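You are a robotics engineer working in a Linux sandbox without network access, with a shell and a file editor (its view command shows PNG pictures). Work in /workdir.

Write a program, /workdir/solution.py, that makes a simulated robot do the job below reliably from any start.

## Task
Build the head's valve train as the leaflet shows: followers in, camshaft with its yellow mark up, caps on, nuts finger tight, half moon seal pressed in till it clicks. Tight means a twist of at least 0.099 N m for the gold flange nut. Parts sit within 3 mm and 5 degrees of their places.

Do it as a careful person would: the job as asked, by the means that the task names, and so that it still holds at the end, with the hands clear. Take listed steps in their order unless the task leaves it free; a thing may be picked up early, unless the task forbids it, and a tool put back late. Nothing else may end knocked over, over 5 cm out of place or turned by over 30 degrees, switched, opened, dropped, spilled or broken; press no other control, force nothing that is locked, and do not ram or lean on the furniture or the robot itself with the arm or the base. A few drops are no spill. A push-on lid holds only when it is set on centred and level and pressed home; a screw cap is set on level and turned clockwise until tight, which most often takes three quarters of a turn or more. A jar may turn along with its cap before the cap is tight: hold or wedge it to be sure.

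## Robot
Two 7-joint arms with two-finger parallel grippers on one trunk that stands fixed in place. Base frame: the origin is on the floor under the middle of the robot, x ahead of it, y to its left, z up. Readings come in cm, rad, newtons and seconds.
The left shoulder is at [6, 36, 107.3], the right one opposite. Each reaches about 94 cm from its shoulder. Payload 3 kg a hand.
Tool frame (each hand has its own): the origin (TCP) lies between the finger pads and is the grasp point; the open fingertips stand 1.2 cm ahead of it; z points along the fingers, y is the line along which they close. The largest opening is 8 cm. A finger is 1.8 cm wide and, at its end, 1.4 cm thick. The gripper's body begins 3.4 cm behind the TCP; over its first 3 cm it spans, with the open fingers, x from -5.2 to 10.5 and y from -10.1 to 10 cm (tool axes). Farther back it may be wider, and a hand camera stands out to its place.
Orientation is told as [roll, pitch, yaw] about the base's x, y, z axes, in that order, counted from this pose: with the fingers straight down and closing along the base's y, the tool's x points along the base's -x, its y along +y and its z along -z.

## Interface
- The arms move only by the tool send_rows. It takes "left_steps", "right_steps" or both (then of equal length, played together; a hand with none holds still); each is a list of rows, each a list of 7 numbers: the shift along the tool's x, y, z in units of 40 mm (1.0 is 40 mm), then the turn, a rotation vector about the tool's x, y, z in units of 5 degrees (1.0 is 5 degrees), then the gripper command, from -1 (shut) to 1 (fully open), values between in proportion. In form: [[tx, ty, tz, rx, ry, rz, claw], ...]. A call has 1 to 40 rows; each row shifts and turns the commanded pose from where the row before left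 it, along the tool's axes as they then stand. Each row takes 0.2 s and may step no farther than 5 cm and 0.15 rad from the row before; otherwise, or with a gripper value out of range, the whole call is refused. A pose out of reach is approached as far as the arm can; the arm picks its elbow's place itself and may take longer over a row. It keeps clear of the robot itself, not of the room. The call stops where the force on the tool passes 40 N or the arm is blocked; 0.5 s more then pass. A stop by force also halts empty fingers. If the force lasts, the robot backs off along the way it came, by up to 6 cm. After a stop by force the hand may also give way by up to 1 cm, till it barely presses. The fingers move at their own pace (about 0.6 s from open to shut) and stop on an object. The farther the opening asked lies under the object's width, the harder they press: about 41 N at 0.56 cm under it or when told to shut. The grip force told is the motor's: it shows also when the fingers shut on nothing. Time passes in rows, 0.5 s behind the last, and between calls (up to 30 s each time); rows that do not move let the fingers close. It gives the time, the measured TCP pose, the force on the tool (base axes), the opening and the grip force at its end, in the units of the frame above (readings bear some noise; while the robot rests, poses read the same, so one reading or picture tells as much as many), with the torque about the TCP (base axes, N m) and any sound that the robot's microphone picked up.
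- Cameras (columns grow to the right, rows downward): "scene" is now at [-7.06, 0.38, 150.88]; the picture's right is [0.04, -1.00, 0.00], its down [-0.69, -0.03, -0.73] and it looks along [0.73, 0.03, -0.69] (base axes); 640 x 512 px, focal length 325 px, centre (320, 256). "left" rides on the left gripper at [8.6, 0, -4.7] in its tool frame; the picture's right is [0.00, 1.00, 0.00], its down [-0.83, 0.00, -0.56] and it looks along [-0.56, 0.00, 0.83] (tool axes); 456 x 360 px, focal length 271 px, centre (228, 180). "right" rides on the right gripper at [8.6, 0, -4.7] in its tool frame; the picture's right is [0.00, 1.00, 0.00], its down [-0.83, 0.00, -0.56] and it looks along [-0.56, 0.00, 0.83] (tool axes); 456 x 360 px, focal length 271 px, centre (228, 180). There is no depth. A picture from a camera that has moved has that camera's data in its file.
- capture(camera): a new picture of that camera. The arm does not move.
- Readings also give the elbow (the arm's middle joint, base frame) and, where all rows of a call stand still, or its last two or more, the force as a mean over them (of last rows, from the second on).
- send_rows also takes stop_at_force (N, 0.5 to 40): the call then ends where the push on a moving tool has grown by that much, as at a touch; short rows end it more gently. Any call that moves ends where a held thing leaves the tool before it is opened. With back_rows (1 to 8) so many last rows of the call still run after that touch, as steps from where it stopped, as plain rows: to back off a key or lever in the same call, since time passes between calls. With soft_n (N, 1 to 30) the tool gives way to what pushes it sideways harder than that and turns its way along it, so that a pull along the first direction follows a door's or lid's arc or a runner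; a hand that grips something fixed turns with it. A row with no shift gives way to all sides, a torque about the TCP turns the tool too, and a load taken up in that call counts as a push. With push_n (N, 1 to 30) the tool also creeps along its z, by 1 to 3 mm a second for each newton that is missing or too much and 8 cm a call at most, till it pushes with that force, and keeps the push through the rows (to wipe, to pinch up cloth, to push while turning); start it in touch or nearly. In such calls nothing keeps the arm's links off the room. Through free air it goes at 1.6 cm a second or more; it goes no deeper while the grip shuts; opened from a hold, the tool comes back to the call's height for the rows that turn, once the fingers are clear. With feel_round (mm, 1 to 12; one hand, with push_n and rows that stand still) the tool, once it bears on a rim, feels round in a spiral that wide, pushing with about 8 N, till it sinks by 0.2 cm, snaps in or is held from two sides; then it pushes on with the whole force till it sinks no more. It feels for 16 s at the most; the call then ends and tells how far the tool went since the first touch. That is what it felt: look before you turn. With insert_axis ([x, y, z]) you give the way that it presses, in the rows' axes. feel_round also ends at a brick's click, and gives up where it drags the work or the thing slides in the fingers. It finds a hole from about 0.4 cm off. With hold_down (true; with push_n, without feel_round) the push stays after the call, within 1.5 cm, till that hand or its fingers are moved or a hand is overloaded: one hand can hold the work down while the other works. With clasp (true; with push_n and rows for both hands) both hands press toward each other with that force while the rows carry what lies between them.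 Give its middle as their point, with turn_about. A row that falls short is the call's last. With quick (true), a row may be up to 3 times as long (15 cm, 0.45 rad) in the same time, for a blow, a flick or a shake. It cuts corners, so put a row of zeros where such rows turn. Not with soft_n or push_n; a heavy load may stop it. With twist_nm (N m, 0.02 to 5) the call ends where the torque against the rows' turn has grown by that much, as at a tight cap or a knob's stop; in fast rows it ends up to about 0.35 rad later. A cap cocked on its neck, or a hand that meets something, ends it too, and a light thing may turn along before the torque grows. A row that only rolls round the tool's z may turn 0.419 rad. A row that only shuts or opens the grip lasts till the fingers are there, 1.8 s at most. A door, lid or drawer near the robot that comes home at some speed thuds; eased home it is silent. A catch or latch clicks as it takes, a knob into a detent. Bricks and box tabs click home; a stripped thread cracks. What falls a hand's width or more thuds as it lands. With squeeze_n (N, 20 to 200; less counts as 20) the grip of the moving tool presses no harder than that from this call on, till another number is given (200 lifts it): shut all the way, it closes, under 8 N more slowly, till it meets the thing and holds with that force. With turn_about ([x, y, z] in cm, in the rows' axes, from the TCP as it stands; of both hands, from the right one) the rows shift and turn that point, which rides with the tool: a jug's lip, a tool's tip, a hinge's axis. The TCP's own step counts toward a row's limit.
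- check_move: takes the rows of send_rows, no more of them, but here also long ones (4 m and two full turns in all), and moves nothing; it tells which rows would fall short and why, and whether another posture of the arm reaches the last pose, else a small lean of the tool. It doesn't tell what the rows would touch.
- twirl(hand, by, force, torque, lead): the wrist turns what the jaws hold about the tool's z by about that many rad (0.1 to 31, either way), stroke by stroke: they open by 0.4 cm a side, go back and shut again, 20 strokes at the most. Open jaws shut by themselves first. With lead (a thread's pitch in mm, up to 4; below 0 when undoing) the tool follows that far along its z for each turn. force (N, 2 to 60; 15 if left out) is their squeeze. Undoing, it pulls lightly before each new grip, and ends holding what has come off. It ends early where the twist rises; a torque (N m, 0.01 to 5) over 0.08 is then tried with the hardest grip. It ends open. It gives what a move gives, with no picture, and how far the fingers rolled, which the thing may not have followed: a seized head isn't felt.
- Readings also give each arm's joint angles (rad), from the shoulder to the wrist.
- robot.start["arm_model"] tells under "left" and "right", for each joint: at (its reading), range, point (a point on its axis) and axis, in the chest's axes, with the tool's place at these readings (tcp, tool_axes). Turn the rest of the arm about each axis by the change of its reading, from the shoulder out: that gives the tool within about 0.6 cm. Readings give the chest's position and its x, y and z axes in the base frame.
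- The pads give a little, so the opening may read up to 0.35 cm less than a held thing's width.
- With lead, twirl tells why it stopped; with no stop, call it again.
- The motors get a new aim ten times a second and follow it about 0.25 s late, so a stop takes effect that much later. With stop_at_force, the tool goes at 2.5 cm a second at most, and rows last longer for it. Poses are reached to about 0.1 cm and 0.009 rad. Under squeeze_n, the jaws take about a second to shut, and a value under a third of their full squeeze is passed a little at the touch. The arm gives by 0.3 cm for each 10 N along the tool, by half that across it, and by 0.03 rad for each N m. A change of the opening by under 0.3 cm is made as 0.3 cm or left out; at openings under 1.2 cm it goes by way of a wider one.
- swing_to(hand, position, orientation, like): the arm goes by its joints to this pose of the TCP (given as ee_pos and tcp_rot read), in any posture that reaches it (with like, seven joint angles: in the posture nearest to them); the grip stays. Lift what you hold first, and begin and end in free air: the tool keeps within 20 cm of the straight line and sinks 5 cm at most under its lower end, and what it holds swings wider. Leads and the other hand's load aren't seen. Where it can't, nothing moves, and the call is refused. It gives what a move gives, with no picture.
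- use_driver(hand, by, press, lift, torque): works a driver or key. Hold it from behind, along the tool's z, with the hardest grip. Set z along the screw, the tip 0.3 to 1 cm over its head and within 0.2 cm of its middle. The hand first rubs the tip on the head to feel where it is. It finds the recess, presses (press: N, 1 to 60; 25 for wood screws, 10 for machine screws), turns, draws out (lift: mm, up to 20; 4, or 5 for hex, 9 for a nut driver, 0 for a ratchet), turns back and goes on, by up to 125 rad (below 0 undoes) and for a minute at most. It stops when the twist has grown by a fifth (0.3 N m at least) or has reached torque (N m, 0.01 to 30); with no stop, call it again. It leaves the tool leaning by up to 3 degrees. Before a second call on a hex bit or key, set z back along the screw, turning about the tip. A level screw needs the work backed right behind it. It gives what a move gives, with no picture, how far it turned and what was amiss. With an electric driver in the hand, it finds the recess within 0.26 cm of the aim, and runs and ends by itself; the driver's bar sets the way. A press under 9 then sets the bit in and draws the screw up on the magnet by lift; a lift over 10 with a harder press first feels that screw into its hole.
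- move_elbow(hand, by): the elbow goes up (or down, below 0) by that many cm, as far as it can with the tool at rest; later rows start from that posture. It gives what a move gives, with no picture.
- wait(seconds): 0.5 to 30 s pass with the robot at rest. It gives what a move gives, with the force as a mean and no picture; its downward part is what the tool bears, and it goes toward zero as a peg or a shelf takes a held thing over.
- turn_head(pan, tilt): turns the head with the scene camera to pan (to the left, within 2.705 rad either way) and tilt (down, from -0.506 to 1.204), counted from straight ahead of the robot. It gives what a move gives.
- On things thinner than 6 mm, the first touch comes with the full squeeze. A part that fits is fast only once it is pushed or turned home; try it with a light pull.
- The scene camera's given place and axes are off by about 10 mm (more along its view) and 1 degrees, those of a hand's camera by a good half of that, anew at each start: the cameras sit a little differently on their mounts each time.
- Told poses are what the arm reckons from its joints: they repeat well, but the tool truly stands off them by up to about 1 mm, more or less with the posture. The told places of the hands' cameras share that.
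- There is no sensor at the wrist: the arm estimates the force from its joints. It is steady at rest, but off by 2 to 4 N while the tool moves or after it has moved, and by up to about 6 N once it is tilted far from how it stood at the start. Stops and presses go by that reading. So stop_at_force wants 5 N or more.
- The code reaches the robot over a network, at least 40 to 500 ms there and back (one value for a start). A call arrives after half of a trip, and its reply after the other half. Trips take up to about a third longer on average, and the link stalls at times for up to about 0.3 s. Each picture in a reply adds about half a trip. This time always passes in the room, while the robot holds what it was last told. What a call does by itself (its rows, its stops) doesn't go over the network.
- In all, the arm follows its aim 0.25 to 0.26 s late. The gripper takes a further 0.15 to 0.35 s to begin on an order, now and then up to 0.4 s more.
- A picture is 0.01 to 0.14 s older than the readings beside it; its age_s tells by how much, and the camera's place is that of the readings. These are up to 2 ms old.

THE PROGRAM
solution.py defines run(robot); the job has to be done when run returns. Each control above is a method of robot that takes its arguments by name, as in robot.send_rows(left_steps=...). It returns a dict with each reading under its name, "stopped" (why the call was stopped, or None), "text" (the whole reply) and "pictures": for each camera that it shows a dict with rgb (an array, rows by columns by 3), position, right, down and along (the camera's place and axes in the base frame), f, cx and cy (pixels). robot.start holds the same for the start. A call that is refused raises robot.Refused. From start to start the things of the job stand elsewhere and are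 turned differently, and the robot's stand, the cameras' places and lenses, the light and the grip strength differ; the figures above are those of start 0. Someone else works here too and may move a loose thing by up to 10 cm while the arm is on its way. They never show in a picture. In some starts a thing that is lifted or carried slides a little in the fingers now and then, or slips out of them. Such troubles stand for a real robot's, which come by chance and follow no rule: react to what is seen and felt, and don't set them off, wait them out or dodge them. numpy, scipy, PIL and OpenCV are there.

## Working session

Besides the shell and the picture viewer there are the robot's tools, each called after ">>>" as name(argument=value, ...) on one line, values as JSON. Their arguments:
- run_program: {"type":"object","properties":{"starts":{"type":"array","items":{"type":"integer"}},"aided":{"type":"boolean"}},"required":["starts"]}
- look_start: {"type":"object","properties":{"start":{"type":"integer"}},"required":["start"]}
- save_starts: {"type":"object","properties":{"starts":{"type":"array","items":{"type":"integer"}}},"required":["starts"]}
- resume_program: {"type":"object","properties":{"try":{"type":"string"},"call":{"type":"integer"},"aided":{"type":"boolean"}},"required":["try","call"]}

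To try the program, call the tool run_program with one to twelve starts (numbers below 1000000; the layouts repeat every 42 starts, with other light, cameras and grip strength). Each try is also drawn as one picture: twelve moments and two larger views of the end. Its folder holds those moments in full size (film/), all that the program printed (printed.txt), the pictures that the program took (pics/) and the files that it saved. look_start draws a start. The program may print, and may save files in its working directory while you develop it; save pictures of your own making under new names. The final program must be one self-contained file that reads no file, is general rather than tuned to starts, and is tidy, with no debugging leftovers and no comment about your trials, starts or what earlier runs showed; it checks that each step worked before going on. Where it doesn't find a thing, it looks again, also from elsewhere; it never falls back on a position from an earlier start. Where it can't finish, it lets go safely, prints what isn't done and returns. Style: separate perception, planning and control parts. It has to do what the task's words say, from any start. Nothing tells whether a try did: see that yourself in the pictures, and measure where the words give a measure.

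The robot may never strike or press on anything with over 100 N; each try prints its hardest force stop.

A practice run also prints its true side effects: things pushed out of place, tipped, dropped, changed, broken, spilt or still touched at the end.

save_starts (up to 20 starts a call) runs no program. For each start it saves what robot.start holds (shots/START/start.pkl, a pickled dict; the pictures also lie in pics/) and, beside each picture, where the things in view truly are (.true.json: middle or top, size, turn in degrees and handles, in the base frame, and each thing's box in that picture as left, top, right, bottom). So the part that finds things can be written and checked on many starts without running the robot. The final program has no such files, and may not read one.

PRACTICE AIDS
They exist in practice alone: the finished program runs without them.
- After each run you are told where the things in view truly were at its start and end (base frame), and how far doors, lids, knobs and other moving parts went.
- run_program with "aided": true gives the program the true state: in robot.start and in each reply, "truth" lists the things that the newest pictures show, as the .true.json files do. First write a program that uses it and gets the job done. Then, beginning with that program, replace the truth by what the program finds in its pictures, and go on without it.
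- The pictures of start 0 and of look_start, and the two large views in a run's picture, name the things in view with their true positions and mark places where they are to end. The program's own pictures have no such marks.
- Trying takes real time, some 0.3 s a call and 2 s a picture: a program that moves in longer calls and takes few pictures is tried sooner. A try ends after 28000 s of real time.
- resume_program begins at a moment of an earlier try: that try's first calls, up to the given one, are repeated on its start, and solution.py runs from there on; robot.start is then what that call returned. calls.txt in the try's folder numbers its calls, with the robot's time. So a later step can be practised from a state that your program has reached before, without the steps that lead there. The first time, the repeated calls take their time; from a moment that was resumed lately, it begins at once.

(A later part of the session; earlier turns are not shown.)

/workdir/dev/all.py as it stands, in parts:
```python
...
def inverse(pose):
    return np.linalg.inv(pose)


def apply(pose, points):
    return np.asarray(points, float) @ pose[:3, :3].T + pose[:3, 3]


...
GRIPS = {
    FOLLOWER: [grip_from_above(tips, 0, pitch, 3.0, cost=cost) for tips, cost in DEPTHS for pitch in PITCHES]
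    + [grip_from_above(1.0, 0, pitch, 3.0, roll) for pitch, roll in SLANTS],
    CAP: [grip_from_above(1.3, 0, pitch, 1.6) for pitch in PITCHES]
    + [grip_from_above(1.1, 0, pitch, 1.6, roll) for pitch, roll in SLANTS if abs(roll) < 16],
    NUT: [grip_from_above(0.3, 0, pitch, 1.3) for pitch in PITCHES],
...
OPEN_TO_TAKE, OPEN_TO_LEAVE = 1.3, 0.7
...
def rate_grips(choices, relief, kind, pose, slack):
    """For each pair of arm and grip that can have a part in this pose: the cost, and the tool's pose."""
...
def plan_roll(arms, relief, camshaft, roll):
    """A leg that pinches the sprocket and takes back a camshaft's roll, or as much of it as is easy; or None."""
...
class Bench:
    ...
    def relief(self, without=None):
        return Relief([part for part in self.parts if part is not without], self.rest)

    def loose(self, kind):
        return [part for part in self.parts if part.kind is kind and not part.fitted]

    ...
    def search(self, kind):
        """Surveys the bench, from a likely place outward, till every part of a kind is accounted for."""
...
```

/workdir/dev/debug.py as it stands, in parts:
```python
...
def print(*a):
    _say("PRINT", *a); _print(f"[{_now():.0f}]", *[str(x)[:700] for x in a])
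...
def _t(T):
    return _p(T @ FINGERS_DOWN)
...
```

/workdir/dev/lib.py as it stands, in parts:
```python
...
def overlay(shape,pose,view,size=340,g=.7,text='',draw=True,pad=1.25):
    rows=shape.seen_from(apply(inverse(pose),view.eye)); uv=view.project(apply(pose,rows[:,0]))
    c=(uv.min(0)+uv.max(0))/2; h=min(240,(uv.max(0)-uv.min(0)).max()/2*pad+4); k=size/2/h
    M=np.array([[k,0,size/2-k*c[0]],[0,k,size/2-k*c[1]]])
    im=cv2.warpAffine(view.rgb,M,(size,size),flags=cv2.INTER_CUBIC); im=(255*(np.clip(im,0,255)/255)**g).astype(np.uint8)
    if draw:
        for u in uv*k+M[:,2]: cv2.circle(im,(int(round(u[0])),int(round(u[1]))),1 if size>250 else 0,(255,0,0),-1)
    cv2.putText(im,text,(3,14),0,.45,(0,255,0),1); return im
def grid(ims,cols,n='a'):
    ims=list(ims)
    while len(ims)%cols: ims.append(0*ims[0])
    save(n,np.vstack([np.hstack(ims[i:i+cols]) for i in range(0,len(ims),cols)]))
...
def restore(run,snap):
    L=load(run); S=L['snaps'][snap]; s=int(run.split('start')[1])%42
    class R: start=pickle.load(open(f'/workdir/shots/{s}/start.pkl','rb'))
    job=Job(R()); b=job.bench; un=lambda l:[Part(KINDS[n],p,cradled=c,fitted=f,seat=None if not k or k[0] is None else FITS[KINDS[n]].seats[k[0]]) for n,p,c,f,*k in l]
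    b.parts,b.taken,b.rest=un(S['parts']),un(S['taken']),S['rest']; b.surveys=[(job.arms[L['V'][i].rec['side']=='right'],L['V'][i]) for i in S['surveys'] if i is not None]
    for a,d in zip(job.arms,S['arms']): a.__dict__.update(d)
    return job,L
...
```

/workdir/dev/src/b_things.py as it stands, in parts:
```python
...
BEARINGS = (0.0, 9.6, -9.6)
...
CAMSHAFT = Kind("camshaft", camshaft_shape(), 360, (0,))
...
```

>>> run_program(starts=[96,98,100,84,85,88,93,94,97,99,101,102], aided=true)

```text
start 96: the program ran to its end; ended at 851 s after 303 calls; force stops 0; side effects: none; picture: runs/039_start96/film.png
truly, at the start (base frame, cm): cam follower middle [62.4, 27.2, 74.3], turned -93.0 degrees; cam follower middle [62.0, 21.0, 74.3], turned -93.0 degrees; cam follower middle [68.3, 26.9, 74.3], turned -93.0 degrees; cam follower middle [68.0, 20.7, 74.3], turned -93.0 degrees; cam follower middle [74.3, 26.5, 74.3], turned -93.0 degrees; cam follower middle [74.0, 20.3, 74.3], turned -93.0 degrees; new camshaft middle [64.6, -0.4, 76.2], turned -84.0 degrees; cam cap middle [74.6, -27.5, 73.8], turned 5.0 degrees; cam cap middle [79.2, -27.1, 73.8], turned 5.0 degrees; cam cap middle [83.8, -26.7, 73.8], turned 5.0 degrees; gold flange nut middle [65.0, -23.9, 73.3], turned -85.0 degrees; gold flange nut middle [65.5, -28.4, 73.3], turned -85.0 degrees; gold flange nut middle [65.9, -32.9, 73.3], turned -85.0 degrees; gold flange nut middle [69.6, -23.5, 73.3], turned -85.0 degrees; gold flange nut middle [70.0, -28.0, 73.3], turned -85.0 degrees; gold flange nut middle [70.5, -32.5, 73.3], turned -85.0 degrees
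truly, at the end (base frame, cm): cam follower middle [79.5, -3.7, 81.0], turned -44.0 degrees; cam follower middle [79.5, -13.3, 81.0], turned -31.0 degrees; cam follower middle [79.5, 5.9, 81.0], turned -101.0 degrees; cam follower middle [79.5, -7.9, 81.0], turned 150.0 degrees; cam follower middle [79.5, 1.7, 81.0], turned 134.0 degrees; cam follower middle [79.5, 11.3, 81.0], turned -110.0 degrees; new camshaft middle [65.6, 0.1, 75.9], turned -79.0 degrees; cam cap middle [74.6, -27.5, 73.8], turned 5.0 degrees; cam cap middle [79.2, -27.1, 73.8], turned 5.0 degrees; cam cap middle [83.8, -26.7, 73.8], turned 5.0 degrees; gold flange nut middle [65.9, -32.9, 73.3], turned -85.0 degrees; gold flange nut middle [69.6, -23.5, 73.3], turned -85.0 degrees; gold flange nut middle [70.5, -32.5, 73.3], turned -85.0 degrees; half moon seal middle [90.2, -26.0, 73.7], turned -85.0 degrees; black boot middle [62.3, -49.5, 74.6], turned -90.0 degrees
[155] the part left the fingers
[247] the part left the fingers
[761] the part left the fingers
[845] stopped: no way to bring the camshaft to its place
[851] not done: 1 x camshaft
[851] not done: 3 x cap
[851] not done: 6 x nut
[851] not done: 1 x seal

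start 98: the program ran to its end; ended at 2078 s after 767 calls; force stops 0; side effects: none; picture: runs/039_start98/film.png
truly, at the start (base frame, cm): cam follower middle [72.2, 17.0, 74.3], turned -103.0 degrees; cam follower middle [70.8, 11.0, 74.3], turned -103.0 degrees; cam follower middle [78.0, 15.7, 74.3], turned -103.0 degrees; cam follower middle [76.6, 9.6, 74.3], turned -103.0 degrees; cam follower middle [83.9, 14.3, 74.3], turned -103.0 degrees; cam follower middle [82.5, 8.3, 74.3], turned -103.0 degrees; new camshaft middle [61.7, -12.8, 76.2], turned -91.0 degrees; cam cap middle [71.5, -36.8, 73.8], turned 0.0 degrees; cam cap middle [76.1, -36.8, 73.8], turned 0.0 degrees; cam cap middle [80.7, -36.9, 73.8], turned 0.0 degrees; gold flange nut middle [62.3, -32.2, 73.3], turned -90.0 degrees; gold flange nut middle [62.3, -36.7, 73.3], turned -90.0 degrees; gold flange nut middle [62.2, -41.2, 73.3], turned -90.0 degrees; gold flange nut middle [66.9, -32.3, 73.3], turned -90.0 degrees; gold flange nut middle [66.9, -36.8, 73.3], turned -90.0 degrees; gold flange nut middle [66.8, -41.3, 73.3], turned -90.0 degrees
truly, at the end (base frame, cm): cam follower middle [79.5, -17.9, 81.0], turned 180.0 degrees; cam follower middle [79.5, -23.3, 81.0], turned 0.0 degrees; cam follower middle [79.5, -13.7, 81.0], turned 121.0 degrees; cam follower middle [79.5, -8.3, 81.0], turned -117.0 degrees; cam follower middle [79.5, -4.1, 81.0], turned -10.0 degrees; cam follower middle [79.5, 1.3, 81.0], turned 173.0 degrees; new camshaft middle [79.5, -12.3, 84.0], turned -90.0 degrees; cam cap middle [79.5, -11.0, 85.1], turned -89.0 degrees; cam cap middle [79.5, -1.4, 85.1], turned -90.0 degrees; cam cap middle [79.5, -20.6, 85.1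], turned -90.0 degrees; gold flange nut middle [81.9, -1.4, 86.6], turned 17.0 degrees; gold flange nut middle [77.1, -1.4, 86.6], turned -155.0 degrees; half moon seal middle [79.5, 4.2, 83.2], turned 91.0 degrees; black boot middle [62.3, -59.5, 74.6], turned -90.0 degrees; black boot middle [62.3, -55.7, 74.6], turned -90.0 degrees; black boot middle [62.3, -51.9, 74.6], turned -90.0 degrees

start 100: the program ran to its end; ended at 2077 s after 710 calls; force stops 0; side effects: none; picture: runs/039_start100/film.png
truly, at the start (base frame, cm): cam follower middle [57.7, -10.5, 74.3], turned -78.0 degrees; cam follower middle [59.0, -16.6, 74.3], turned -78.0 degrees; cam follower middle [63.6, -9.3, 74.3], turned -78.0 degrees; cam follower middle [64.9, -15.3, 74.3], turned -78.0 degrees; cam follower middle [69.5, -8.0, 74.3], turned -78.0 degrees; cam follower middle [70.7, -14.1, 74.3], turned -78.0 degrees; new camshaft middle [49.5, -37.4, 76.2], turned -95.0 degrees; cam cap middle [56.5, -61.8, 73.8], turned -1.0 degrees; cam cap middle [61.1, -61.8, 73.8], turned -1.0 degrees; cam cap middle [65.7, -61.9, 73.8], turned -1.0 degrees; gold flange nut middle [47.4, -57.1, 73.3], turned -91.0 degrees; gold flange nut middle [47.3, -61.6, 73.3], turned -91.0 degrees; gold flange nut middle [47.2, -66.1, 73.3], turned -91.0 degrees; gold flange nut middle [52.0, -57.2, 73.3], turned -91.0 degrees; gold flange nut middle [51.9, -61.7, 73.3], turned -91.0 degrees; gold flange nut middle [51.8, -66.2, 73.3], turned -91.0 degrees
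truly, at the end (base frame, cm): cam follower middle [64.5, -48.3, 81.0], turned 123.0 degrees; cam follower middle [64.5, -23.7, 81.0], turned -94.0 degrees; new camshaft middle [64.5, -37.4, 84.0], turned -90.0 degrees; cam cap middle [64.5, -45.6, 85.1], turned -89.0 degrees; cam cap middle [64.5, -26.3, 85.1], turned -90.0 degrees; cam cap middle [64.5, -36.0, 85.1], turned -89.0 degrees; gold flange nut middle [66.9, -45.6, 86.6], turned -29.0 degrees; gold flange nut middle [62.1, -45.6, 86.6], turned -45.0 degrees; red ignition lead middle [62.6, -72.1, 73.8]; blue ignition lead middle [62.6, -75.8, 73.8]; blue ignition lead middle [62.6, -79.6, 73.8]; blue ignition lead middle [62.6, -83.4, 73.8]; black boot middle [47.3, -84.5, 74.6], turned -90.0 degrees; red boot middle [77.9, -73.1, 74.6], turned 90.0 degrees; black boot middle [77.9, -76.9, 74.6], turned 90.0 degrees; cam cap board middle [60.2, -61.8, 72.8], turned -91.0 degrees
[337] the part left the fingers
[788] the part left the fingers
[1427] the nut is not where it was

start 84: the program ran to its end; ended at 2197 s after 738 calls; force stops 0; side effects: none; picture: runs/039_start84/film.png
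truly, at the start (base frame, cm): cam follower middle [65.1, 27.5, 74.3], turned -95.0 degrees; cam follower middle [64.6, 21.3, 74.3], turned -95.0 degrees; cam follower middle [71.1, 26.9, 74.3], turned -95.0 degrees; cam follower middle [70.5, 20.8, 74.3], turned -95.0 degrees; cam follower middle [77.1, 26.4, 74.3], turned -95.0 degrees; cam follower middle [76.5, 20.2, 74.3], turned -95.0 degrees; new camshaft middle [64.5, -1.0, 76.2], turned -90.0 degrees; cam cap middle [70.5, -27.6, 73.8], turned -2.0 degrees; cam cap middle [75.1, -27.8, 73.8], turned -2.0 degrees; cam cap middle [79.7, -27.9, 73.8], turned -2.0 degrees; gold flange nut middle [61.4, -22.9, 73.3], turned -92.0 degrees; gold flange nut middle [61.3, -27.4, 73.3], turned -92.0 degrees; gold flange nut middle [61.2, -31.9, 73.3], turned -92.0 degrees; gold flange nut middle [66.0, -23.0, 73.3], turned -92.0 degrees; gold flange nut middle [65.9, -27.5, 73.3], turned -92.0 degrees; gold flange nut middle [65.8, -32.0, 73.3], turned -92.0 degrees
truly, at the end (base frame, cm): cam follower middle [79.5, 11.3, 81.0], turned -118.0 degrees; new camshaft middle [79.5, -2.3, 84.0], turned -90.0 degrees; cam cap middle [79.5, -1.0, 85.1], turned -90.0 degrees; cam cap middle [79.5, -10.6, 85.1], turned -90.0 degrees; cam cap middle [79.5, 8.6, 85.1], turned -90.0 degrees; gold flange nut middle [77.1, 8.6, 86.6], turned -91.0 degrees; gold flange nut middle [81.9, 8.6, 86.6], turned -115.0 degrees; half moon seal middle [79.5, 14.2, 83.2], turned 90.0 degrees; black boot middle [62.3, -49.5, 74.6], turned -90.0 degrees

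start 85: the program ran to its end; ended at 2599 s after 826 calls; force stops 0; side effects: none; picture: runs/039_start85/film.png
truly, at the start (base frame, cm): cam follower middle [62.9, 28.1, 74.3], turned -95.0 degrees; cam follower middle [62.4, 21.9, 74.3], turned -95.0 degrees; cam follower middle [68.8, 27.6, 74.3], turned -95.0 degrees; cam follower middle [68.3, 21.4, 74.3], turned -95.0 degrees; cam follower middle [74.8, 27.1, 74.3], turned -95.0 degrees; cam follower middle [74.3, 20.9, 74.3], turned -95.0 degrees; new camshaft middle [64.8, -0.2, 76.2], turned -88.0 degrees; cam cap middle [69.8, -27.8, 73.8], turned 3.0 degrees; cam cap middle [74.4, -27.5, 73.8], turned 3.0 degrees; cam cap middle [79.0, -27.2, 73.8], turned 3.0 degrees; gold flange nut middle [60.3, -23.8, 73.3], turned -87.0 degrees; gold flange nut middle [60.6, -28.3, 73.3], turned -87.0 degrees; gold flange nut middle [60.9, -32.8, 73.3], turned -87.0 degrees; gold flange nut middle [64.9, -23.6, 73.3], turned -87.0 degrees; gold flange nut middle [65.2, -28.1, 73.3], turned -87.0 degrees; gold flange nut middle [65.5, -32.6, 73.3], turned -87.0 degrees
truly, at the end (base frame, cm): cam follower middle [79.5, 11.3, 81.0], turned 48.0 degrees; cam follower middle [79.5, 1.7, 81.0], turned -132.0 degrees; new camshaft middle [79.5, -2.3, 84.0], turned -90.0 degrees; cam cap middle [79.5, -10.6, 85.1], turned -90.0 degrees; cam cap middle [79.5, -1.0, 85.1], turned -90.0 degrees; cam cap middle [79.5, 8.6, 85.1], turned -90.0 degrees; half moon seal middle [79.5, 14.2, 83.2], turned 91.0 degrees; black boot middle [62.3, -49.5, 74.6], turned -90.0 degrees
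[503] the part left the fingers
[654] the part left the fingers
[954] the part left the fingers

start 88: the program ran to its end; ended at 2592 s after 803 calls; force stops 1, the hardest at 40 N; side effects: none; picture: runs/039_start88/film.png
truly, at the start (base frame, cm): cam follower middle [66.1, 27.2, 74.3], turned -84.0 degrees; cam follower middle [66.7, 21.0, 74.3], turned -84.0 degrees; cam follower middle [72.1, 27.8, 74.3], turned -84.0 degrees; cam follower middle [72.7, 21.6, 74.3], turned -84.0 degrees; cam follower middle [78.0, 28.4, 74.3], turned -84.0 degrees; cam follower middle [78.6, 22.2, 74.3], turned -84.0 degrees; new camshaft middle [61.9, -0.2, 76.2], turned -91.0 degrees; cam cap middle [70.3, -26.1, 73.8], turned 3.0 degrees; cam cap middle [74.9, -25.9, 73.8], turned 3.0 degrees; cam cap middle [79.5, -25.6, 73.8], turned 3.0 degrees; gold flange nut middle [60.9, -22.2, 73.3], turned -87.0 degrees; gold flange nut middle [61.1, -26.6, 73.3], turned -87.0 degrees; gold flange nut middle [61.4, -31.1, 73.3], turned -87.0 degrees; gold flange nut middle [65.5, -21.9, 73.3], turned -87.0 degrees; gold flange nut middle [65.7, -26.4, 73.3], turned -87.0 degrees; gold flange nut middle [66.0, -30.9, 73.3], turned -87.0 degrees
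truly, at the end (base frame, cm): cam follower middle [79.5, -13.3, 81.0], turned -13.0 degrees; cam follower middle [79.5, 5.9, 81.0], turned 138.0 degrees; cam follower middle [79.5, -3.7, 81.0], turned -111.0 degrees; cam follower middle [79.5, 11.3, 81.0], turned 116.0 degrees; cam follower middle [79.5, 1.7, 81.0], turned -122.0 degrees; new camshaft middle [79.5, -2.3, 84.0], turned -90.0 degrees; cam cap middle [79.5, -0.9, 85.1], turned -90.0 degrees; cam cap middle [79.5, -10.6, 85.1], turned -90.0 degrees; cam cap middle [79.5, 8.6, 85.1], turned -90.0 degrees; gold flange nut middle [77.1, 8.6, 86.6], turned -97.0 degrees; gold flange nut middle [81.9, 8.6, 86.6], turned -107.0 degrees; half moon seal middle [79.5, 14.2, 83.2], turned 89.0 degrees; black boot middle [62.3, -49.5, 74.6], turned -90.0 degrees
[350] the part left the fingers
[700] the part left the fingers

start 93: the program ran to its end; ended at 2781 s after 890 calls; force stops 0; side effects: none; picture: runs/039_start93/film.png
truly, at the start (base frame, cm): cam follower middle [67.9, 27.8, 74.3], turned -98.0 degrees; cam follower middle [67.1, 21.6, 74.3], turned -98.0 degrees; cam follower middle [73.9, 27.0, 74.3], turned -98.0 degrees; cam follower middle [73.0, 20.8, 74.3], turned -98.0 degrees; cam follower middle [79.8, 26.1, 74.3], turned -98.0 degrees; cam follower middle [78.9, 20.0, 74.3], turned -98.0 degrees; new camshaft middle [63.8, -0.9, 76.2], turned -82.0 degrees; cam cap middle [71.7, -26.8, 73.8], turned 2.0 degrees; cam cap middle [76.3, -26.7, 73.8], turned 2.0 degrees; cam cap middle [80.9, -26.6, 73.8], turned 2.0 degrees; gold flange nut middle [62.4, -22.6, 73.3], turned -88.0 degrees; gold flange nut middle [62.5, -27.1, 73.3], turned -88.0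 degrees; gold flange nut middle [62.6, -31.6, 73.3], turned -88.0 degrees; gold flange nut middle [67.0, -22.5, 73.3], turned -88.0 degrees; gold flange nut middle [67.1, -27.0, 73.3], turned -88.0 degrees; gold flange nut middle [67.2, -31.5, 73.3], turned -88.0 degrees
truly, at the end (base frame, cm): cam follower middle [79.5, 11.3, 81.0], turned 115.0 degrees; new camshaft middle [79.5, -2.3, 84.0], turned -90.0 degrees; cam cap middle [79.5, -1.0, 85.1], turned -90.0 degrees; cam cap middle [79.5, -10.6, 85.1], turned -90.0 degrees; cam cap middle [79.5, 8.6, 85.1], turned -90.0 degrees; half moon seal middle [79.5, 14.2, 83.2], turned 89.0 degrees; black boot middle [62.3, -49.5, 74.6], turned -90.0 degrees
[499] the part left the fingers
[1165] the fingers did not get the nut properly
[2616] the part left the fingers

start 94: the program ran to its end; ended at 2318 s after 761 calls; force stops 0; side effects: none; picture: runs/039_start94/film.png
truly, at the start (base frame, cm): cam follower middle [70.6, 27.0, 74.3], turned -85.0 degrees; cam follower middle [71.2, 20.9, 74.3], turned -85.0 degrees; cam follower middle [76.6, 27.6, 74.3], turned -85.0 degrees; cam follower middle [77.2, 21.4, 74.3], turned -85.0 degrees; cam follower middle [82.6, 28.1, 74.3], turned -85.0 degrees; cam follower middle [83.1, 21.9, 74.3], turned -85.0 degrees; new camshaft middle [62.4, -0.1, 76.2], turned -95.0 degrees; cam cap middle [71.6, -28.1, 73.8], turned 0.0 degrees; cam cap middle [76.2, -28.1, 73.8], turned 0.0 degrees; cam cap middle [80.8, -28.1, 73.8], turned 0.0 degrees; gold flange nut middle [62.4, -23.7, 73.3], turned -90.0 degrees; gold flange nut middle [62.4, -28.2, 73.3], turned -90.0 degrees; gold flange nut middle [62.4, -32.7, 73.3], turned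 -90.0 degrees; gold flange nut middle [67.0, -23.6, 73.3], turned -90.0 degrees; gold flange nut middle [67.0, -28.1, 73.3], turned -90.0 degrees; gold flange nut middle [67.0, -32.6, 73.3], turned -90.0 degrees
truly, at the end (base frame, cm): cam follower middle [79.5, 11.3, 81.0], turned 122.0 degrees; new camshaft middle [79.5, -2.3, 84.0], turned -90.0 degrees; cam cap middle [79.5, -0.9, 85.1], turned -90.0 degrees; cam cap middle [79.5, -10.5, 85.1], turned -90.0 degrees; cam cap middle [79.5, 8.6, 85.1], turned -90.0 degrees; gold flange nut middle [77.1, 8.6, 86.6], turned -95.0 degrees; gold flange nut middle [81.9, 8.6, 86.6], turned -106.0 degrees; half moon seal middle [79.5, 14.2, 83.2], turned 91.0 degrees; black boot middle [62.3, -49.5, 74.6], turned -90.0 degrees

start 97: the program ran to its end; ended at 2313 s after 749 calls; force stops 0; side effects: none; picture: runs/039_start97/film.png
truly, at the start (base frame, cm): cam follower middle [64.5, 25.9, 74.3], turned -87.0 degrees; cam follower middle [64.8, 19.7, 74.3], turned -87.0 degrees; cam follower middle [70.5, 26.2, 74.3], turned -87.0 degrees; cam follower middle [70.8, 20.0, 74.3], turned -87.0 degrees; cam follower middle [76.5, 26.5, 74.3], turned -87.0 degrees; cam follower middle [76.7, 20.3, 74.3], turned -87.0 degrees; new camshaft middle [64.2, -1.3, 76.2], turned -94.0 degrees; cam cap middle [71.9, -26.0, 73.8], turned -4.0 degrees; cam cap middle [76.5, -26.3, 73.8], turned -4.0 degrees; cam cap middle [81.0, -26.6, 73.8], turned -4.0 degrees; gold flange nut middle [63.0, -20.9, 73.3], turned -94.0 degrees; gold flange nut middle [62.7, -25.4, 73.3], turned -94.0 degrees; gold flange nut middle [62.4, -29.9, 73.3], turned -94.0 degrees; gold flange nut middle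 [67.6, -21.2, 73.3], turned -94.0 degrees; gold flange nut middle [67.3, -25.7, 73.3], turned -94.0 degrees; gold flange nut middle [67.0, -30.2, 73.3], turned -94.0 degrees
truly, at the end (base frame, cm): cam follower middle [79.5, 11.3, 81.0], turned -115.0 degrees; new camshaft middle [79.5, -2.3, 84.0], turned -90.0 degrees; cam cap middle [79.5, -1.0, 85.1], turned -89.0 degrees; cam cap middle [79.5, -10.6, 85.1], turned -90.0 degrees; cam cap middle [79.5, 8.6, 85.1], turned -90.0 degrees; gold flange nut middle [77.1, 8.6, 86.6], turned -30.0 degrees; gold flange nut middle [81.9, 8.6, 86.6], turned -99.0 degrees; half moon seal middle [79.5, 14.2, 83.2], turned 91.0 degrees; black boot middle [62.3, -49.5, 74.6], turned -90.0 degrees

start 99: the program ran to its end; ended at 2024 s after 720 calls; force stops 1, the hardest at 40 N; side effects: none; picture: runs/039_start99/film.png
truly, at the start (base frame, cm): cam follower middle [61.3, 23.9, 74.3], turned -86.0 degrees; cam follower middle [61.7, 17.7, 74.3], turned -86.0 degrees; cam follower middle [67.2, 24.3, 74.3], turned -86.0 degrees; cam follower middle [67.7, 18.1, 74.3], turned -86.0 degrees; cam follower middle [73.2, 24.7, 74.3], turned -86.0 degrees; cam follower middle [73.7, 18.6, 74.3], turned -86.0 degrees; new camshaft middle [61.4, -2.5, 76.2], turned -92.0 degrees; cam cap middle [70.2, -27.6, 73.8], turned -4.0 degrees; cam cap middle [74.8, -27.9, 73.8], turned -4.0 degrees; cam cap middle [79.3, -28.2, 73.8], turned -4.0 degrees; gold flange nut middle [61.3, -22.6, 73.3], turned -94.0 degrees; gold flange nut middle [61.0, -27.0, 73.3], turned -94.0 degrees; gold flange nut middle [60.7, -31.5, 73.3], turned -94.0 degrees; gold flange nut middle [65.8, -22.8, 73.3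], turned -94.0 degrees; gold flange nut middle [65.6, -27.3, 73.3], turned -94.0 degrees; gold flange nut middle [65.3, -31.8, 73.3], turned -94.0 degrees
truly, at the end (base frame, cm): cam follower middle [79.5, -7.9, 81.0], turned 145.0 degrees; cam follower middle [79.5, -13.3, 81.0], turned -83.0 degrees; cam follower middle [79.5, -3.7, 81.0], turned -87.0 degrees; cam follower middle [79.5, 1.7, 81.0], turned -83.0 degrees; cam follower middle [79.5, 5.9, 81.0], turned -113.0 degrees; cam follower middle [79.5, 11.3, 81.0], turned -92.0 degrees; new camshaft middle [79.5, -2.3, 84.0], turned -90.0 degrees; cam cap middle [79.5, -1.0, 85.1], turned -89.0 degrees; cam cap middle [79.5, -10.6, 85.1], turned -89.0 degrees; cam cap middle [79.5, 8.7, 85.1], turned -90.0 degrees; half moon seal middle [79.5, 14.2, 83.2], turned -91.0 degrees; black boot middle [62.3, -49.5, 74.6], turned -90.0 degrees

start 101: the program ran to its end; ended at 2265 s after 764 calls; force stops 0; side effects: none; picture: runs/039_start101/film.png
truly, at the start (base frame, cm): cam follower middle [70.7, 26.7, 74.3], turned -85.0 degrees; cam follower middle [71.3, 20.5, 74.3], turned -85.0 degrees; cam follower middle [76.7, 27.3, 74.3], turned -85.0 degrees; cam follower middle [77.3, 21.1, 74.3], turned -85.0 degrees; cam follower middle [82.7, 27.8, 74.3], turned -85.0 degrees; cam follower middle [83.3, 21.7, 74.3], turned -85.0 degrees; new camshaft middle [62.7, -2.2, 76.2], turned -84.0 degrees; cam cap middle [69.4, -27.8, 73.8], turned 3.0 degrees; cam cap middle [74.0, -27.5, 73.8], turned 3.0 degrees; cam cap middle [78.5, -27.3, 73.8], turned 3.0 degrees; gold flange nut middle [59.9, -23.9, 73.3], turned -87.0 degrees; gold flange nut middle [60.2,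 -28.4, 73.3], turned -87.0 degrees; gold flange nut middle [60.4, -32.8, 73.3], turned -87.0 degrees; gold flange nut middle [64.5, -23.6, 73.3], turned -87.0 degrees; gold flange nut middle [64.8, -28.1, 73.3], turned -87.0 degrees; gold flange nut middle [65.0, -32.6, 73.3], turned -87.0 degrees
truly, at the end (base frame, cm): cam follower middle [79.5, 11.3, 81.0], turned 119.0 degrees; new camshaft middle [79.5, -2.3, 84.0], turned -90.0 degrees; cam cap middle [79.5, -1.0, 85.1], turned -90.0 degrees; cam cap middle [79.5, 8.7, 85.1], turned -90.0 degrees; cam cap middle [79.5, -10.6, 85.1], turned -89.0 degrees; gold flange nut middle [77.1, 8.6, 86.6], turned -93.0 degrees; gold flange nut middle [81.9, 8.6, 86.6], turned -90.0 degrees; half moon seal middle [79.5, 14.2, 83.2], turned 90.0 degrees; black boot middle [62.3, -49.5, 74.6], turned -90.0 degrees

start 102: the program ran to its end; ended at 3908 s after 1296 calls; force stops 0; side effects: none; picture: runs/039_start102/film.png
truly, at the start (base frame, cm): cam follower middle [63.7, 26.9, 74.3], turned -96.0 degrees; cam follower middle [63.1, 20.7, 74.3], turned -96.0 degrees; cam follower middle [69.6, 26.3, 74.3], turned -96.0 degrees; cam follower middle [69.0, 20.1, 74.3], turned -96.0 degrees; cam follower middle [75.6, 25.7, 74.3], turned -96.0 degrees; cam follower middle [75.0, 19.5, 74.3], turned -96.0 degrees; new camshaft middle [62.9, -1.8, 76.2], turned -87.0 degrees; cam cap middle [69.8, -26.4, 73.8], turned -4.0 degrees; cam cap middle [74.4, -26.7, 73.8], turned -4.0 degrees; cam cap middle [79.0, -27.0, 73.8], turned -4.0 degrees; gold flange nut middle [61.0, -21.2, 73.3], turned -94.0 degrees; gold flange nut middle [60.7, -25.7, 73.3], turned -94.0 degrees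; gold flange nut middle [60.3, -30.2, 73.3], turned -94.0 degrees; gold flange nut middle [65.6, -21.6, 73.3], turned -94.0 degrees; gold flange nut middle [65.3, -26.1, 73.3], turned -94.0 degrees; gold flange nut middle [64.9, -30.6, 73.3], turned -94.0 degrees
truly, at the end (base frame, cm): new camshaft middle [79.5, -2.4, 84.0], turned -90.0 degrees; cam cap middle [79.5, -10.6, 85.1], turned -90.0 degrees; cam cap middle [79.5, 8.6, 85.1], turned -90.0 degrees; gold flange nut middle [71.9, -13.1, 73.3], turned -92.0 degrees; half moon seal middle [85.5, -27.5, 73.7], turned -94.0 degrees; black boot middle [62.3, -49.5, 74.6], turned -90.0 degrees
[349] the part left the fingers
[710] the cap is not where it was
[1567] the part left the fingers
[3903] stopped: no nut is to be seen
[3908] not done: 1 x nut
[3908] not done: 1 x seal
```

```bash
cd /workdir; cat dev/lg.sh; dev/lg.sh 039_start96 715 850 200 | grep -v likeness | head -70
```

```text
#!/bin/bash
# lg.sh RUN t0 t1 [width]
awk -v a=$2 -v b=$3 '{s=$0; gsub(/[\[\]]/," ",s); split(s,f," "); if (f[1]+0>=a && f[1]+0<=b) print}' /workdir/runs/$1/log.txt | sed 's/  */ /g; s/ q .*//; s/; the commanded pose.*//; s/ cpu .*//; s/follower/F/g; s/camshaft/CS/g; s/\(\.[0-9]\)[0-9]\+\([ |)]\)/\1\2/g; s/-0\.0\([ )]\)/0\1/g; s/\([ (]\)0\.0\([ )]\)/\10\2/g' | grep -v -e '> grasp' -e 'newcomers' | cut -c1-${4:-190}
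[ 716.3] > insert hold(0.6 0 2.2 | 180.0 -15.0 180.0) (0 12.3 -3.2 | -90.0 0 0.0)
[ 721.1] look 67 left (0 12.2 0.7 | -90.1 -14.9 0.1) true F head [ 0. 12.3 -0.39] tool [0.3 0 1.05] yaw -110.0 tilt 0
[ 721.1] < seen [(0.6 0 2.2 | -180.0 -14.7 -180.0), 0.446]
[ 721.1] < seen [(0.6 0 2.2 | -180.0 -14.6 -180.0), 0.443]
[ 721.1] < seen [(0.6 0 2.2 | -180.0 -14.8 -180.0), 0.403]
[ 724.8] #265 left 7 {'stop_at_force': 6} (0 12.3 -0.8 | -90.1 -14.9 0.1) gap 2.9 F [-1.2, 1.2, 0.5] | 
[ 728.0] > feel_seat F(0 12.3 -4.3 | -90.0 0 0.0)
[ 730.4] #268 left 3 {'squeeze_n': 20} (0 12.3 3.6 | -90.1 -14.9 0.1) gap 0 F [-1.7, -0.3, -0.4] | 
[ 733.1] > press (0 12.3 -0.6 | 90.0 0 180.0) [1.850, -0.700] 7
[ 739.7] #271 left 27 {'stop_at_force': 7} (0 12.3 -0.5 | -89.9 -0.1 -0.1) gap 0 F [-0.7, 2.1, 0.8] | row 23 (left hand): TOUCH
[ 740.9] < press 0.043
[ 740.9] SNAP 6 call 272
[ 740.9] > fit CS (0 0.0 0 | 0 0.0 0)
[ 740.9] > measure_CS CS(-15.1 1.9 -7.7 | 5.9 0 0.0)
[ 745.4] look 68 left (-19.6 -2.3 1.2 | -120.2 41.9 0) true CS head [-14.8 0.5 -7.89] tool [-2.4 2.6 10.09] yaw -84.0 tilt 0
[ 747.7] look 69 left (-21.2 -14.2 1.2 | -150.0 42.1 -0.3)
[ 747.7] > roll (-15.1 1.9 -7.8 | 6.0 0 0.0) view69
[ 747.7] < roll -0.000
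[ 747.7] < measure_CS -0.000
[ 747.7] > move CS(-15.1 1.9 -7.8 | 6.0 0 0.0) Leg[left take(-14.7 -2.7 -7.5 | -84.0 0 25.0) leave(-0.1 -4.7 0.2 | -90.0 0 25.0) last=True w=2.2 cost=3.26]
[ 756.4] #279 left 9 {'stop_at_force': 9} (-14.7 -2.8 -7.6 | -84.3 0 25.1) gap 3.4 F [0.4, 0.9, 2.3] | 
[ 758.0] #280 left 3 {'squeeze_n': 60} (-14.7 -2.8 -7.5 | -83.8 0 25.1) gap 2.1 F [2.0, 0.6, 2.5] | 
[ 758.0] < grasp (4.8 0 0.2 | 90.0 -25.0 180.0)
[ 758.0] look 70 left (-14.7 -2.8 -7.5 | -83.8 0 25.1) true CS head [-14.8 0.5 -7.89] tool [3.4 0 0.36] yaw -84.0 tilt 0
[ 758.0] < seen [(4.8 0 0.2 | 90.5 -25.0 178.8), 0.415]
[ 760.1] > insert hold(4.8 0 0.2 | 90.0 -25.0 180.0) (0 0.0 0 | 0 0 0)
[ 761.3] #283 left 21 {} (-14.7 -2.8 -0.1 | -83.9 0.2 25.0) gap 0 F [1.3, 2.0, -1.3] | row 4 (left hand): the held thing left the tool
[ 761.3] PRINT the part left the fingers
[ 761.3] > recover CS [-14.7 -2.8 -0.17] [[-14.9 0.5 -7.84]]
[ 761.3] > inspect CS [-14.9 0.5 -7.84]
[ 764.0] look 71 left (-19.9 -8.1 6.9 | -119.8 41.8 0.1)
[ 770.6] look 72 left (-9.9 9.3 6.9 | 60.1 42.0 0.2)
[ 784.4] look 73 right (-20.1 9.2 6.9 | 119.9 41.8 0)
[ 791.0] look 74 right (-9.9 -8.1 7.0 | -59.9 42.0 -0.1)
[ 792.7] look 75 right (-9.9 -8.1 7.0 | -59.9 42.0 -0.1)
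[ 792.7] < inspect [1.255, CS(-14.1 2.4 -8.0 | 10.9 3.6 2.0)]
[ 792.7] > measure_CS CS(-14.1 2.4 -8.0 | 10.9 3.6 2.0)
[ 830.0] look 76 right (-18.9 12.7 1.0 | 120.1 42.2 0.2)
[ 832.3] look 77 right (-16.1 -2.0 0.4 | 119.9 41.7 -0.1) true CS head [-13.8 1.1 -8.16] tool [-6.9 -3.5 5.33] yaw -79.0 tilt 142
[ 832.3] > roll (-14.1 2.5 -8.0 | 10.5 0 2.0) view77
[ 840.9] look 78 right (-7.2 -20.3 -1.5 | -60.0 42.0 0.2) true nut head [ -9.9 -22.4 -10.76] tool [-6.5 -3.3 6.54] yaw -85.0 tilt 0
[ 844.7] look 79 right (-11.1 -21.5 -1.5 | -89.8 42.1 0.2) true nut head [ -9.9 -22.4 -10.76] tool [-6.8 1.2 6.27] yaw -85.0 tilt 0
[ 844.7] < roll 135
[ 844.7] < measure_CS 135
[ 844.7] PRINT stopped: no way to bring the CS to its place
```

View /workdir/runs/039_start96/film.png

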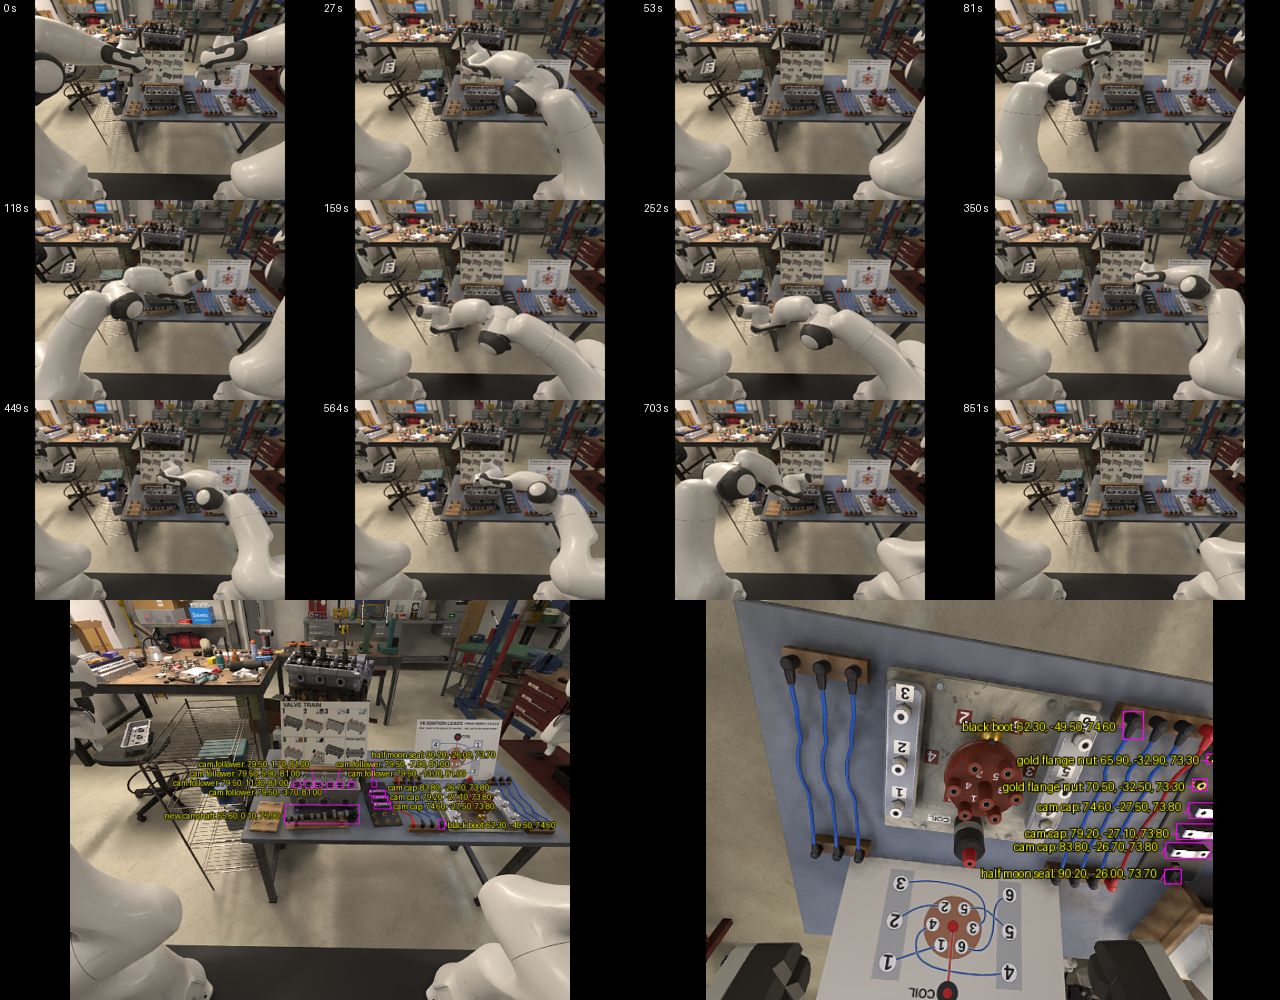

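```bash
cd /workdir; cat > /tmp/t3.py <<'EOF'
from dev.lib import *
from dev.lib import _t
job,L=restore('039_start96',6); b=job.bench; V=L['V']
cs=b.loose(CAMSHAFT)[0]
cs.pose=[p for n,p,f in L['parts'] if n=='camshaft'][0]
print(cs.pose,b.rest, apply(inverse(b.rest)@cs.pose,[[0,y,0] for y in BEARINGS]))
rel=b.relief(cs)
ch=list(itertools.product(job.arms,GRIPS[CAMSHAFT]))
for pose in (cs.pose,b.rest):
    print([(a.side,_t(t),round(c,1)) for (a,g),(c,t) in rate_grips(ch,rel,CAMSHAFT,pose,OPEN_TO_TAKE).items()])
print(plan_roll(job.arms,rel,cs,135))
grid([overlay(cs.shape,cs.pose,V[i],430,draw=False) for i in (71,72,74,76,77,79)],3)
EOF
python - < /tmp/t3.py
```

```text
[[  0.983  -0.182   0.006 -14.175]
 [  0.182   0.983  -0.035   2.529]
 [ -0.      0.036   0.999  -8.019]
 [  0.      0.      0.      1.   ]] [[  0.995  -0.102   0.    -15.102]
 [  0.102   0.995   0.      1.934]
 [  0.      0.      1.     -7.736]
 [  0.      0.      0.      1.   ]] [[ 0.983  0.497 -0.283]
 [ 0.207 10.06   0.058]
 [ 1.759 -9.065 -0.625]]
[]
[('left', '(-14.7 -2.8 -7.5|-84 0 25)', np.float64(2.8)), ('left', '(-14.8 -2.8 -7.5|-84 -0 30)', np.float64(4.8)), ('right', '(-14.8 -2.8 -7.5|96 -0 -30)', np.float64(8.7)), ('right', '(-14.7 -2.8 -7.5|96 -0 -25)', np.float64(6.3))]
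Leg(arm=<dev.lib.Arm object at 0x7f6a9f39c2f0>, grip=Grip(pose=array([[  0.766,  -0.   ,   0.643,  -2.057],
       [ -0.   ,  -1.   ,   0.   , -16.45 ],
       [  0.643,  -0.   ,  -0.766,   2.451],
       [  0.   ,   0.   ,   0.   ,   1.   ]]), width=0.7, cost=1.7777777777777777, square=True, overhang=0.0), take=array([[  0.969,   0.182,   0.164, -11.705],
       [  0.173,  -0.983,   0.066, -13.847],
       [  0.174,  -0.036,  -0.984,  -5.454],
       [  0.   ,   0.   ,   0.   ,   1.   ]]), leave=array([[  0.757,   0.182,   0.627, -13.186],
       [  0.117,  -0.983,   0.144, -14.096],
       [  0.642,  -0.036,  -0.766,  -6.154],
       [  0.   ,   0.   ,   0.   ,   1.   ]]), last=False, cost=np.float64(17.564083516128697), topples=False)
```

View /workdir/view/a.png

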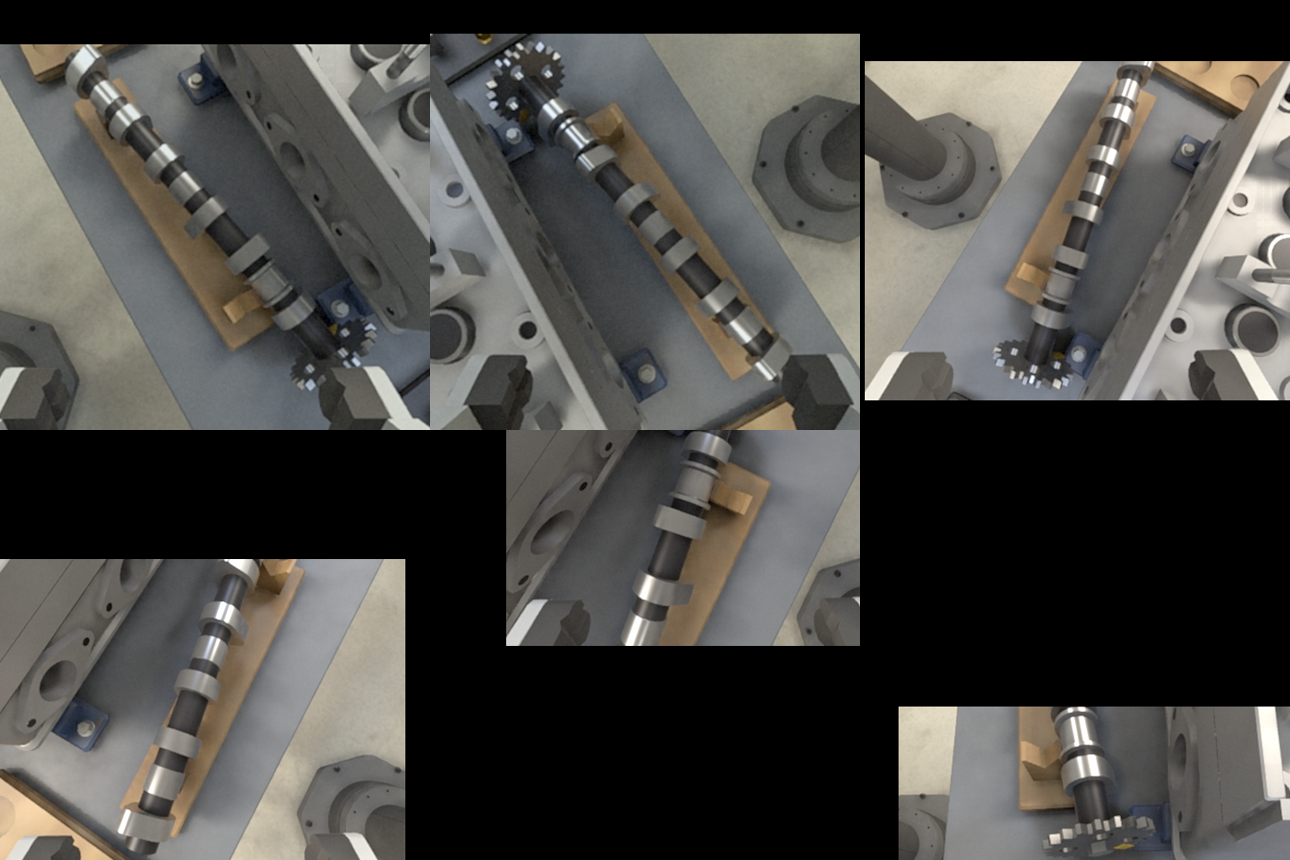

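```bash
cd /workdir; python - <<'EOF'
import re,glob
for d in sorted(glob.glob('runs/03[2349]_*')):
    T=open(d+'/log.txt').read().split('\n'); mv=None; out=[]
    for i,l in enumerate(T):
        m=re.search(r'> move (\w+)\((\S+) (\S+) (\S+)',l)
        if m: mv=m
        if 'left the tool' in l or 'not in the fingers' in l:
            p=re.search(r'\((\S+) (\S+) (\S+) \|',l); t=float(l[1:8])
            res=None
            for k in T[i:]:
                r=re.search(r'< inspect \[(\S+), \w+\((\S+) (\S+) (\S+) \| (\S+) (\S+) (\S+)\)',k)
                if r and float(r[1])>.8: res=r
                if '< plan' in k or '> measure_cam' in k or 'stopped:' in k: break
            f=lambda m,a,b:' '.join('%5.1f'%float(m[j]) for j in range(a,b)) if m else '-'
            print(d[5:].ljust(13),'%5.0f'%t,mv[1][:4].ljust(4),'from',f(mv,2,4),'at',f(p,1,4),'->',f(res,2,5),'|',f(res,6,8), '%4.0fs'%(float(k[1:8])-t) if k[1:8].strip() else '')
EOF
```

```text
Traceback (most recent call last):
  File "<stdin>", line 15, in <module>
TypeError: 'NoneType' object is not subscriptable
```

```bash
cd /workdir; cat > dev/natural.py <<'EOF'
import re,glob,sys
for d in sorted(glob.glob('runs/'+sys.argv[1]+'_*')):
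    try: T=open(d+'/log.txt').read().split('\n')
    except OSError: continue
    mv=None
    for i,l in enumerate(T):
        m=re.search(r'> move (\w+)\((\S+) (\S+) (\S+)',l)
        if m: mv=m
        if mv and ('left the tool' in l or 'not in the fingers' in l):
            p=re.search(r'\((\S+) (\S+) (\S+) \|',l); t=float(l[1:8])
            res=None
            for k in T[i:]:
                r=re.search(r'< inspect \[(\S+), \w+\((\S+) (\S+) (\S+) \| (\S+) (\S+) (\S+)\)',k)
                if r and float(r[1])>.8: res=r
                if '< plan' in k or '> measure_cam' in k or 'stopped:' in k: break
            f=lambda m,a,b:' '.join('%5.1f'%float(m[j]) for j in range(a,b)) if m else '-'
            print(d[5:].ljust(13),'%5.0f'%t,mv[1][:4].ljust(4),'from',f(mv,2,4),'at',f(p,1,4),'->',f(res,2,5),'|',f(res,6,8), '%4.0fs'%(float(k[1:8])-t) if k[1:8].strip() else '')
EOF
python dev/natural.py '03[349]'; python dev/natural.py '02[0-9]' | head -50
```

```text
039_start100    337 foll from   0.5  20.7 at   0.4  20.7   2.3 ->   0.6  20.6 -11.0 |   0.0   0.0   37s
039_start100    788 foll from  -6.7  25.4 at  -2.9  18.9   5.6 ->  -4.6  22.1 -10.6 |   0.0   0.0   45s
039_start102    349 foll from -16.5  21.7 at -16.6  21.7  -6.8 -> -16.5  21.7 -11.0 |   0.0   0.0   28s
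039_start102   1567 nut  from -14.0 -20.6 at  -5.9  -9.3   6.5 -> - | -  817s
039_start85     503 foll from -10.8  28.5 at  -6.5  22.1   7.2 ->  -9.7  26.0 -10.5 |   0.0   0.0   47s
039_start85     654 foll from  -4.8  28.1 at  -4.8  28.0   5.2 ->  -6.9  28.6  -9.1 |   0.0  90.0   27s
039_start85     954 cap  from  -5.1 -26.5 at  -5.1 -26.6  -1.4 ->  -5.1 -26.5 -11.2 |   0.0   0.0   23s
039_start88     350 foll from  -6.8  22.6 at  -6.9  22.6  -7.2 ->  -6.9  22.6 -11.1 |   0.0   0.0   50s
039_start88     700 foll from  -1.5  29.3 at  -1.5  29.3  -7.1 ->  -1.4  29.4 -11.0 |   0.0   0.0   24s
039_start93     499 foll from  -0.5  21.0 at  -6.5  21.9  -6.4 ->  -5.4  21.6 -10.6 | -15.5  -4.0  154s
039_start93    2616 seal from -19.1 -15.7 at -14.0 -10.4   7.0 -> -16.4 -12.7 -10.4 |   0.1  -0.4   36s
039_start96     155 foll from -17.5  22.0 at -17.5  22.1   5.7 -> -17.5  22.1 -11.1 |   0.0   0.0   29s
039_start96     247 foll from -17.5  22.1 at -13.6  17.2   6.9 -> -15.8  20.0 -10.7 |   0.0   0.0   30s
039_start96     761 cams from -15.1   2.0 at -14.7  -2.8  -0.2 -> -14.1   2.5  -8.1 |   3.6   2.0   31s
```

```bash
cd /workdir; for d in runs/0[1-3][0-9]_*; do n=$(grep -c "left the fingers\|not in the fingers" $d/printed.txt 2>/dev/null); e=$(grep -c "forced" $d/printed.txt); t=$(tail -1 $d/log.txt 2>/dev/null| cut -c2-8); [ "${n:-0}" != 0 ] && echo -n "${d:5}:$n "; done; echo; for d in runs/03[349]_*; do echo "${d:5} $(grep -c . $d/printed.txt) $(cat $d/printed.txt | cut -c1-50 | head -4 | tr '\n' ';')"; done
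```

```text
025_start5:2 026_start5:1 027_start3:2 028_start20:5 028_start3:1 028_start6:1 029_start20:2 029_start26:1 029_start3:2 031_start0:1 032_start0:1 033_start48:2 034_start49:1 034_start54:1 034_start56:3 034_start70:1 034_start82:1 035_start15:1 036_start22:2 037_start18:1 037_start20:1 037_start6:2 039_start100:2 039_start102:2 039_start85:3 039_start88:2 039_start93:2 039_start96:3 
033_start45 1 [1002] the cap is not where it was;
033_start47 5 [418] the follower is not where it was;[2179] the seal is not where it was;[2290] no way to bring the seal to its place;[2404] something is in the way at the seal;
033_start48 2 [298] the part left the fingers;[677] the part left the fingers;
033_start62 4 [656] something is in the way at the follower;[1960] the right arm was stopped on its way: stopp;[1966] the right arm was stopped on its way: stopp;[1971] the seal was set down on the way;
034_start44 0 
034_start49 2 [296] the part left the fingers;[812] the cap is not where it was;
034_start50 0 
034_start53 0 
034_start54 20 [559] the part left the fingers;[669] something is in the way at the camshaft;[888] the camshaft's mark is not up;[988] the camshaft's mark is not up;
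034_start56 4 [379] the part left the fingers;[628] the part left the fingers;[860] the left arm was stopped on its way: stopped;[1234] the part left the fingers;
034_start58 5 [494] the left arm was stopped on its way: stopped;[650] the left arm was stopped on its way: stopped;[678] the left arm was stopped on its way: stopped;[705] the right arm falls short;
034_start63 0 
034_start65 1 [1006] the fingers did not get the nut properly;
034_start68 8 [770] no way to bring the cap to its place;[819] no way to bring the cap to its place;[2097] no way to bring the cap to its place;[2126] no way to bring the cap to its place;
034_start70 2 [494] the part left the fingers;[1825] the nut is not where it was;
034_start82 1 [666] the part left the fingers;
039_start100 3 [337] the part left the fingers;[788] the part left the fingers;[1427] the nut is not where it was;
039_start101 0 
039_start102 6 [349] the part left the fingers;[710] the cap is not where it was;[1567] the part left the fingers;[3903] stopped: no nut is to be seen;
039_start84 0 
039_start85 3 [503] the part left the fingers;[654] the part left the fingers;[954] the part left the fingers;
039_start88 2 [350] the part left the fingers;[700] the part left the fingers;
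039_start93 3 [499] the part left the fingers;[1165] the fingers did not get the nut properly;[2616] the part left the fingers;
039_start94 0 
039_start96 8 [155] the part left the fingers;[247] the part left the fingers;[761] the part left the fingers;[845] stopped: no way to bring the camshaft to its;
039_start97 0 
039_start98 0 
039_start99 0 
```

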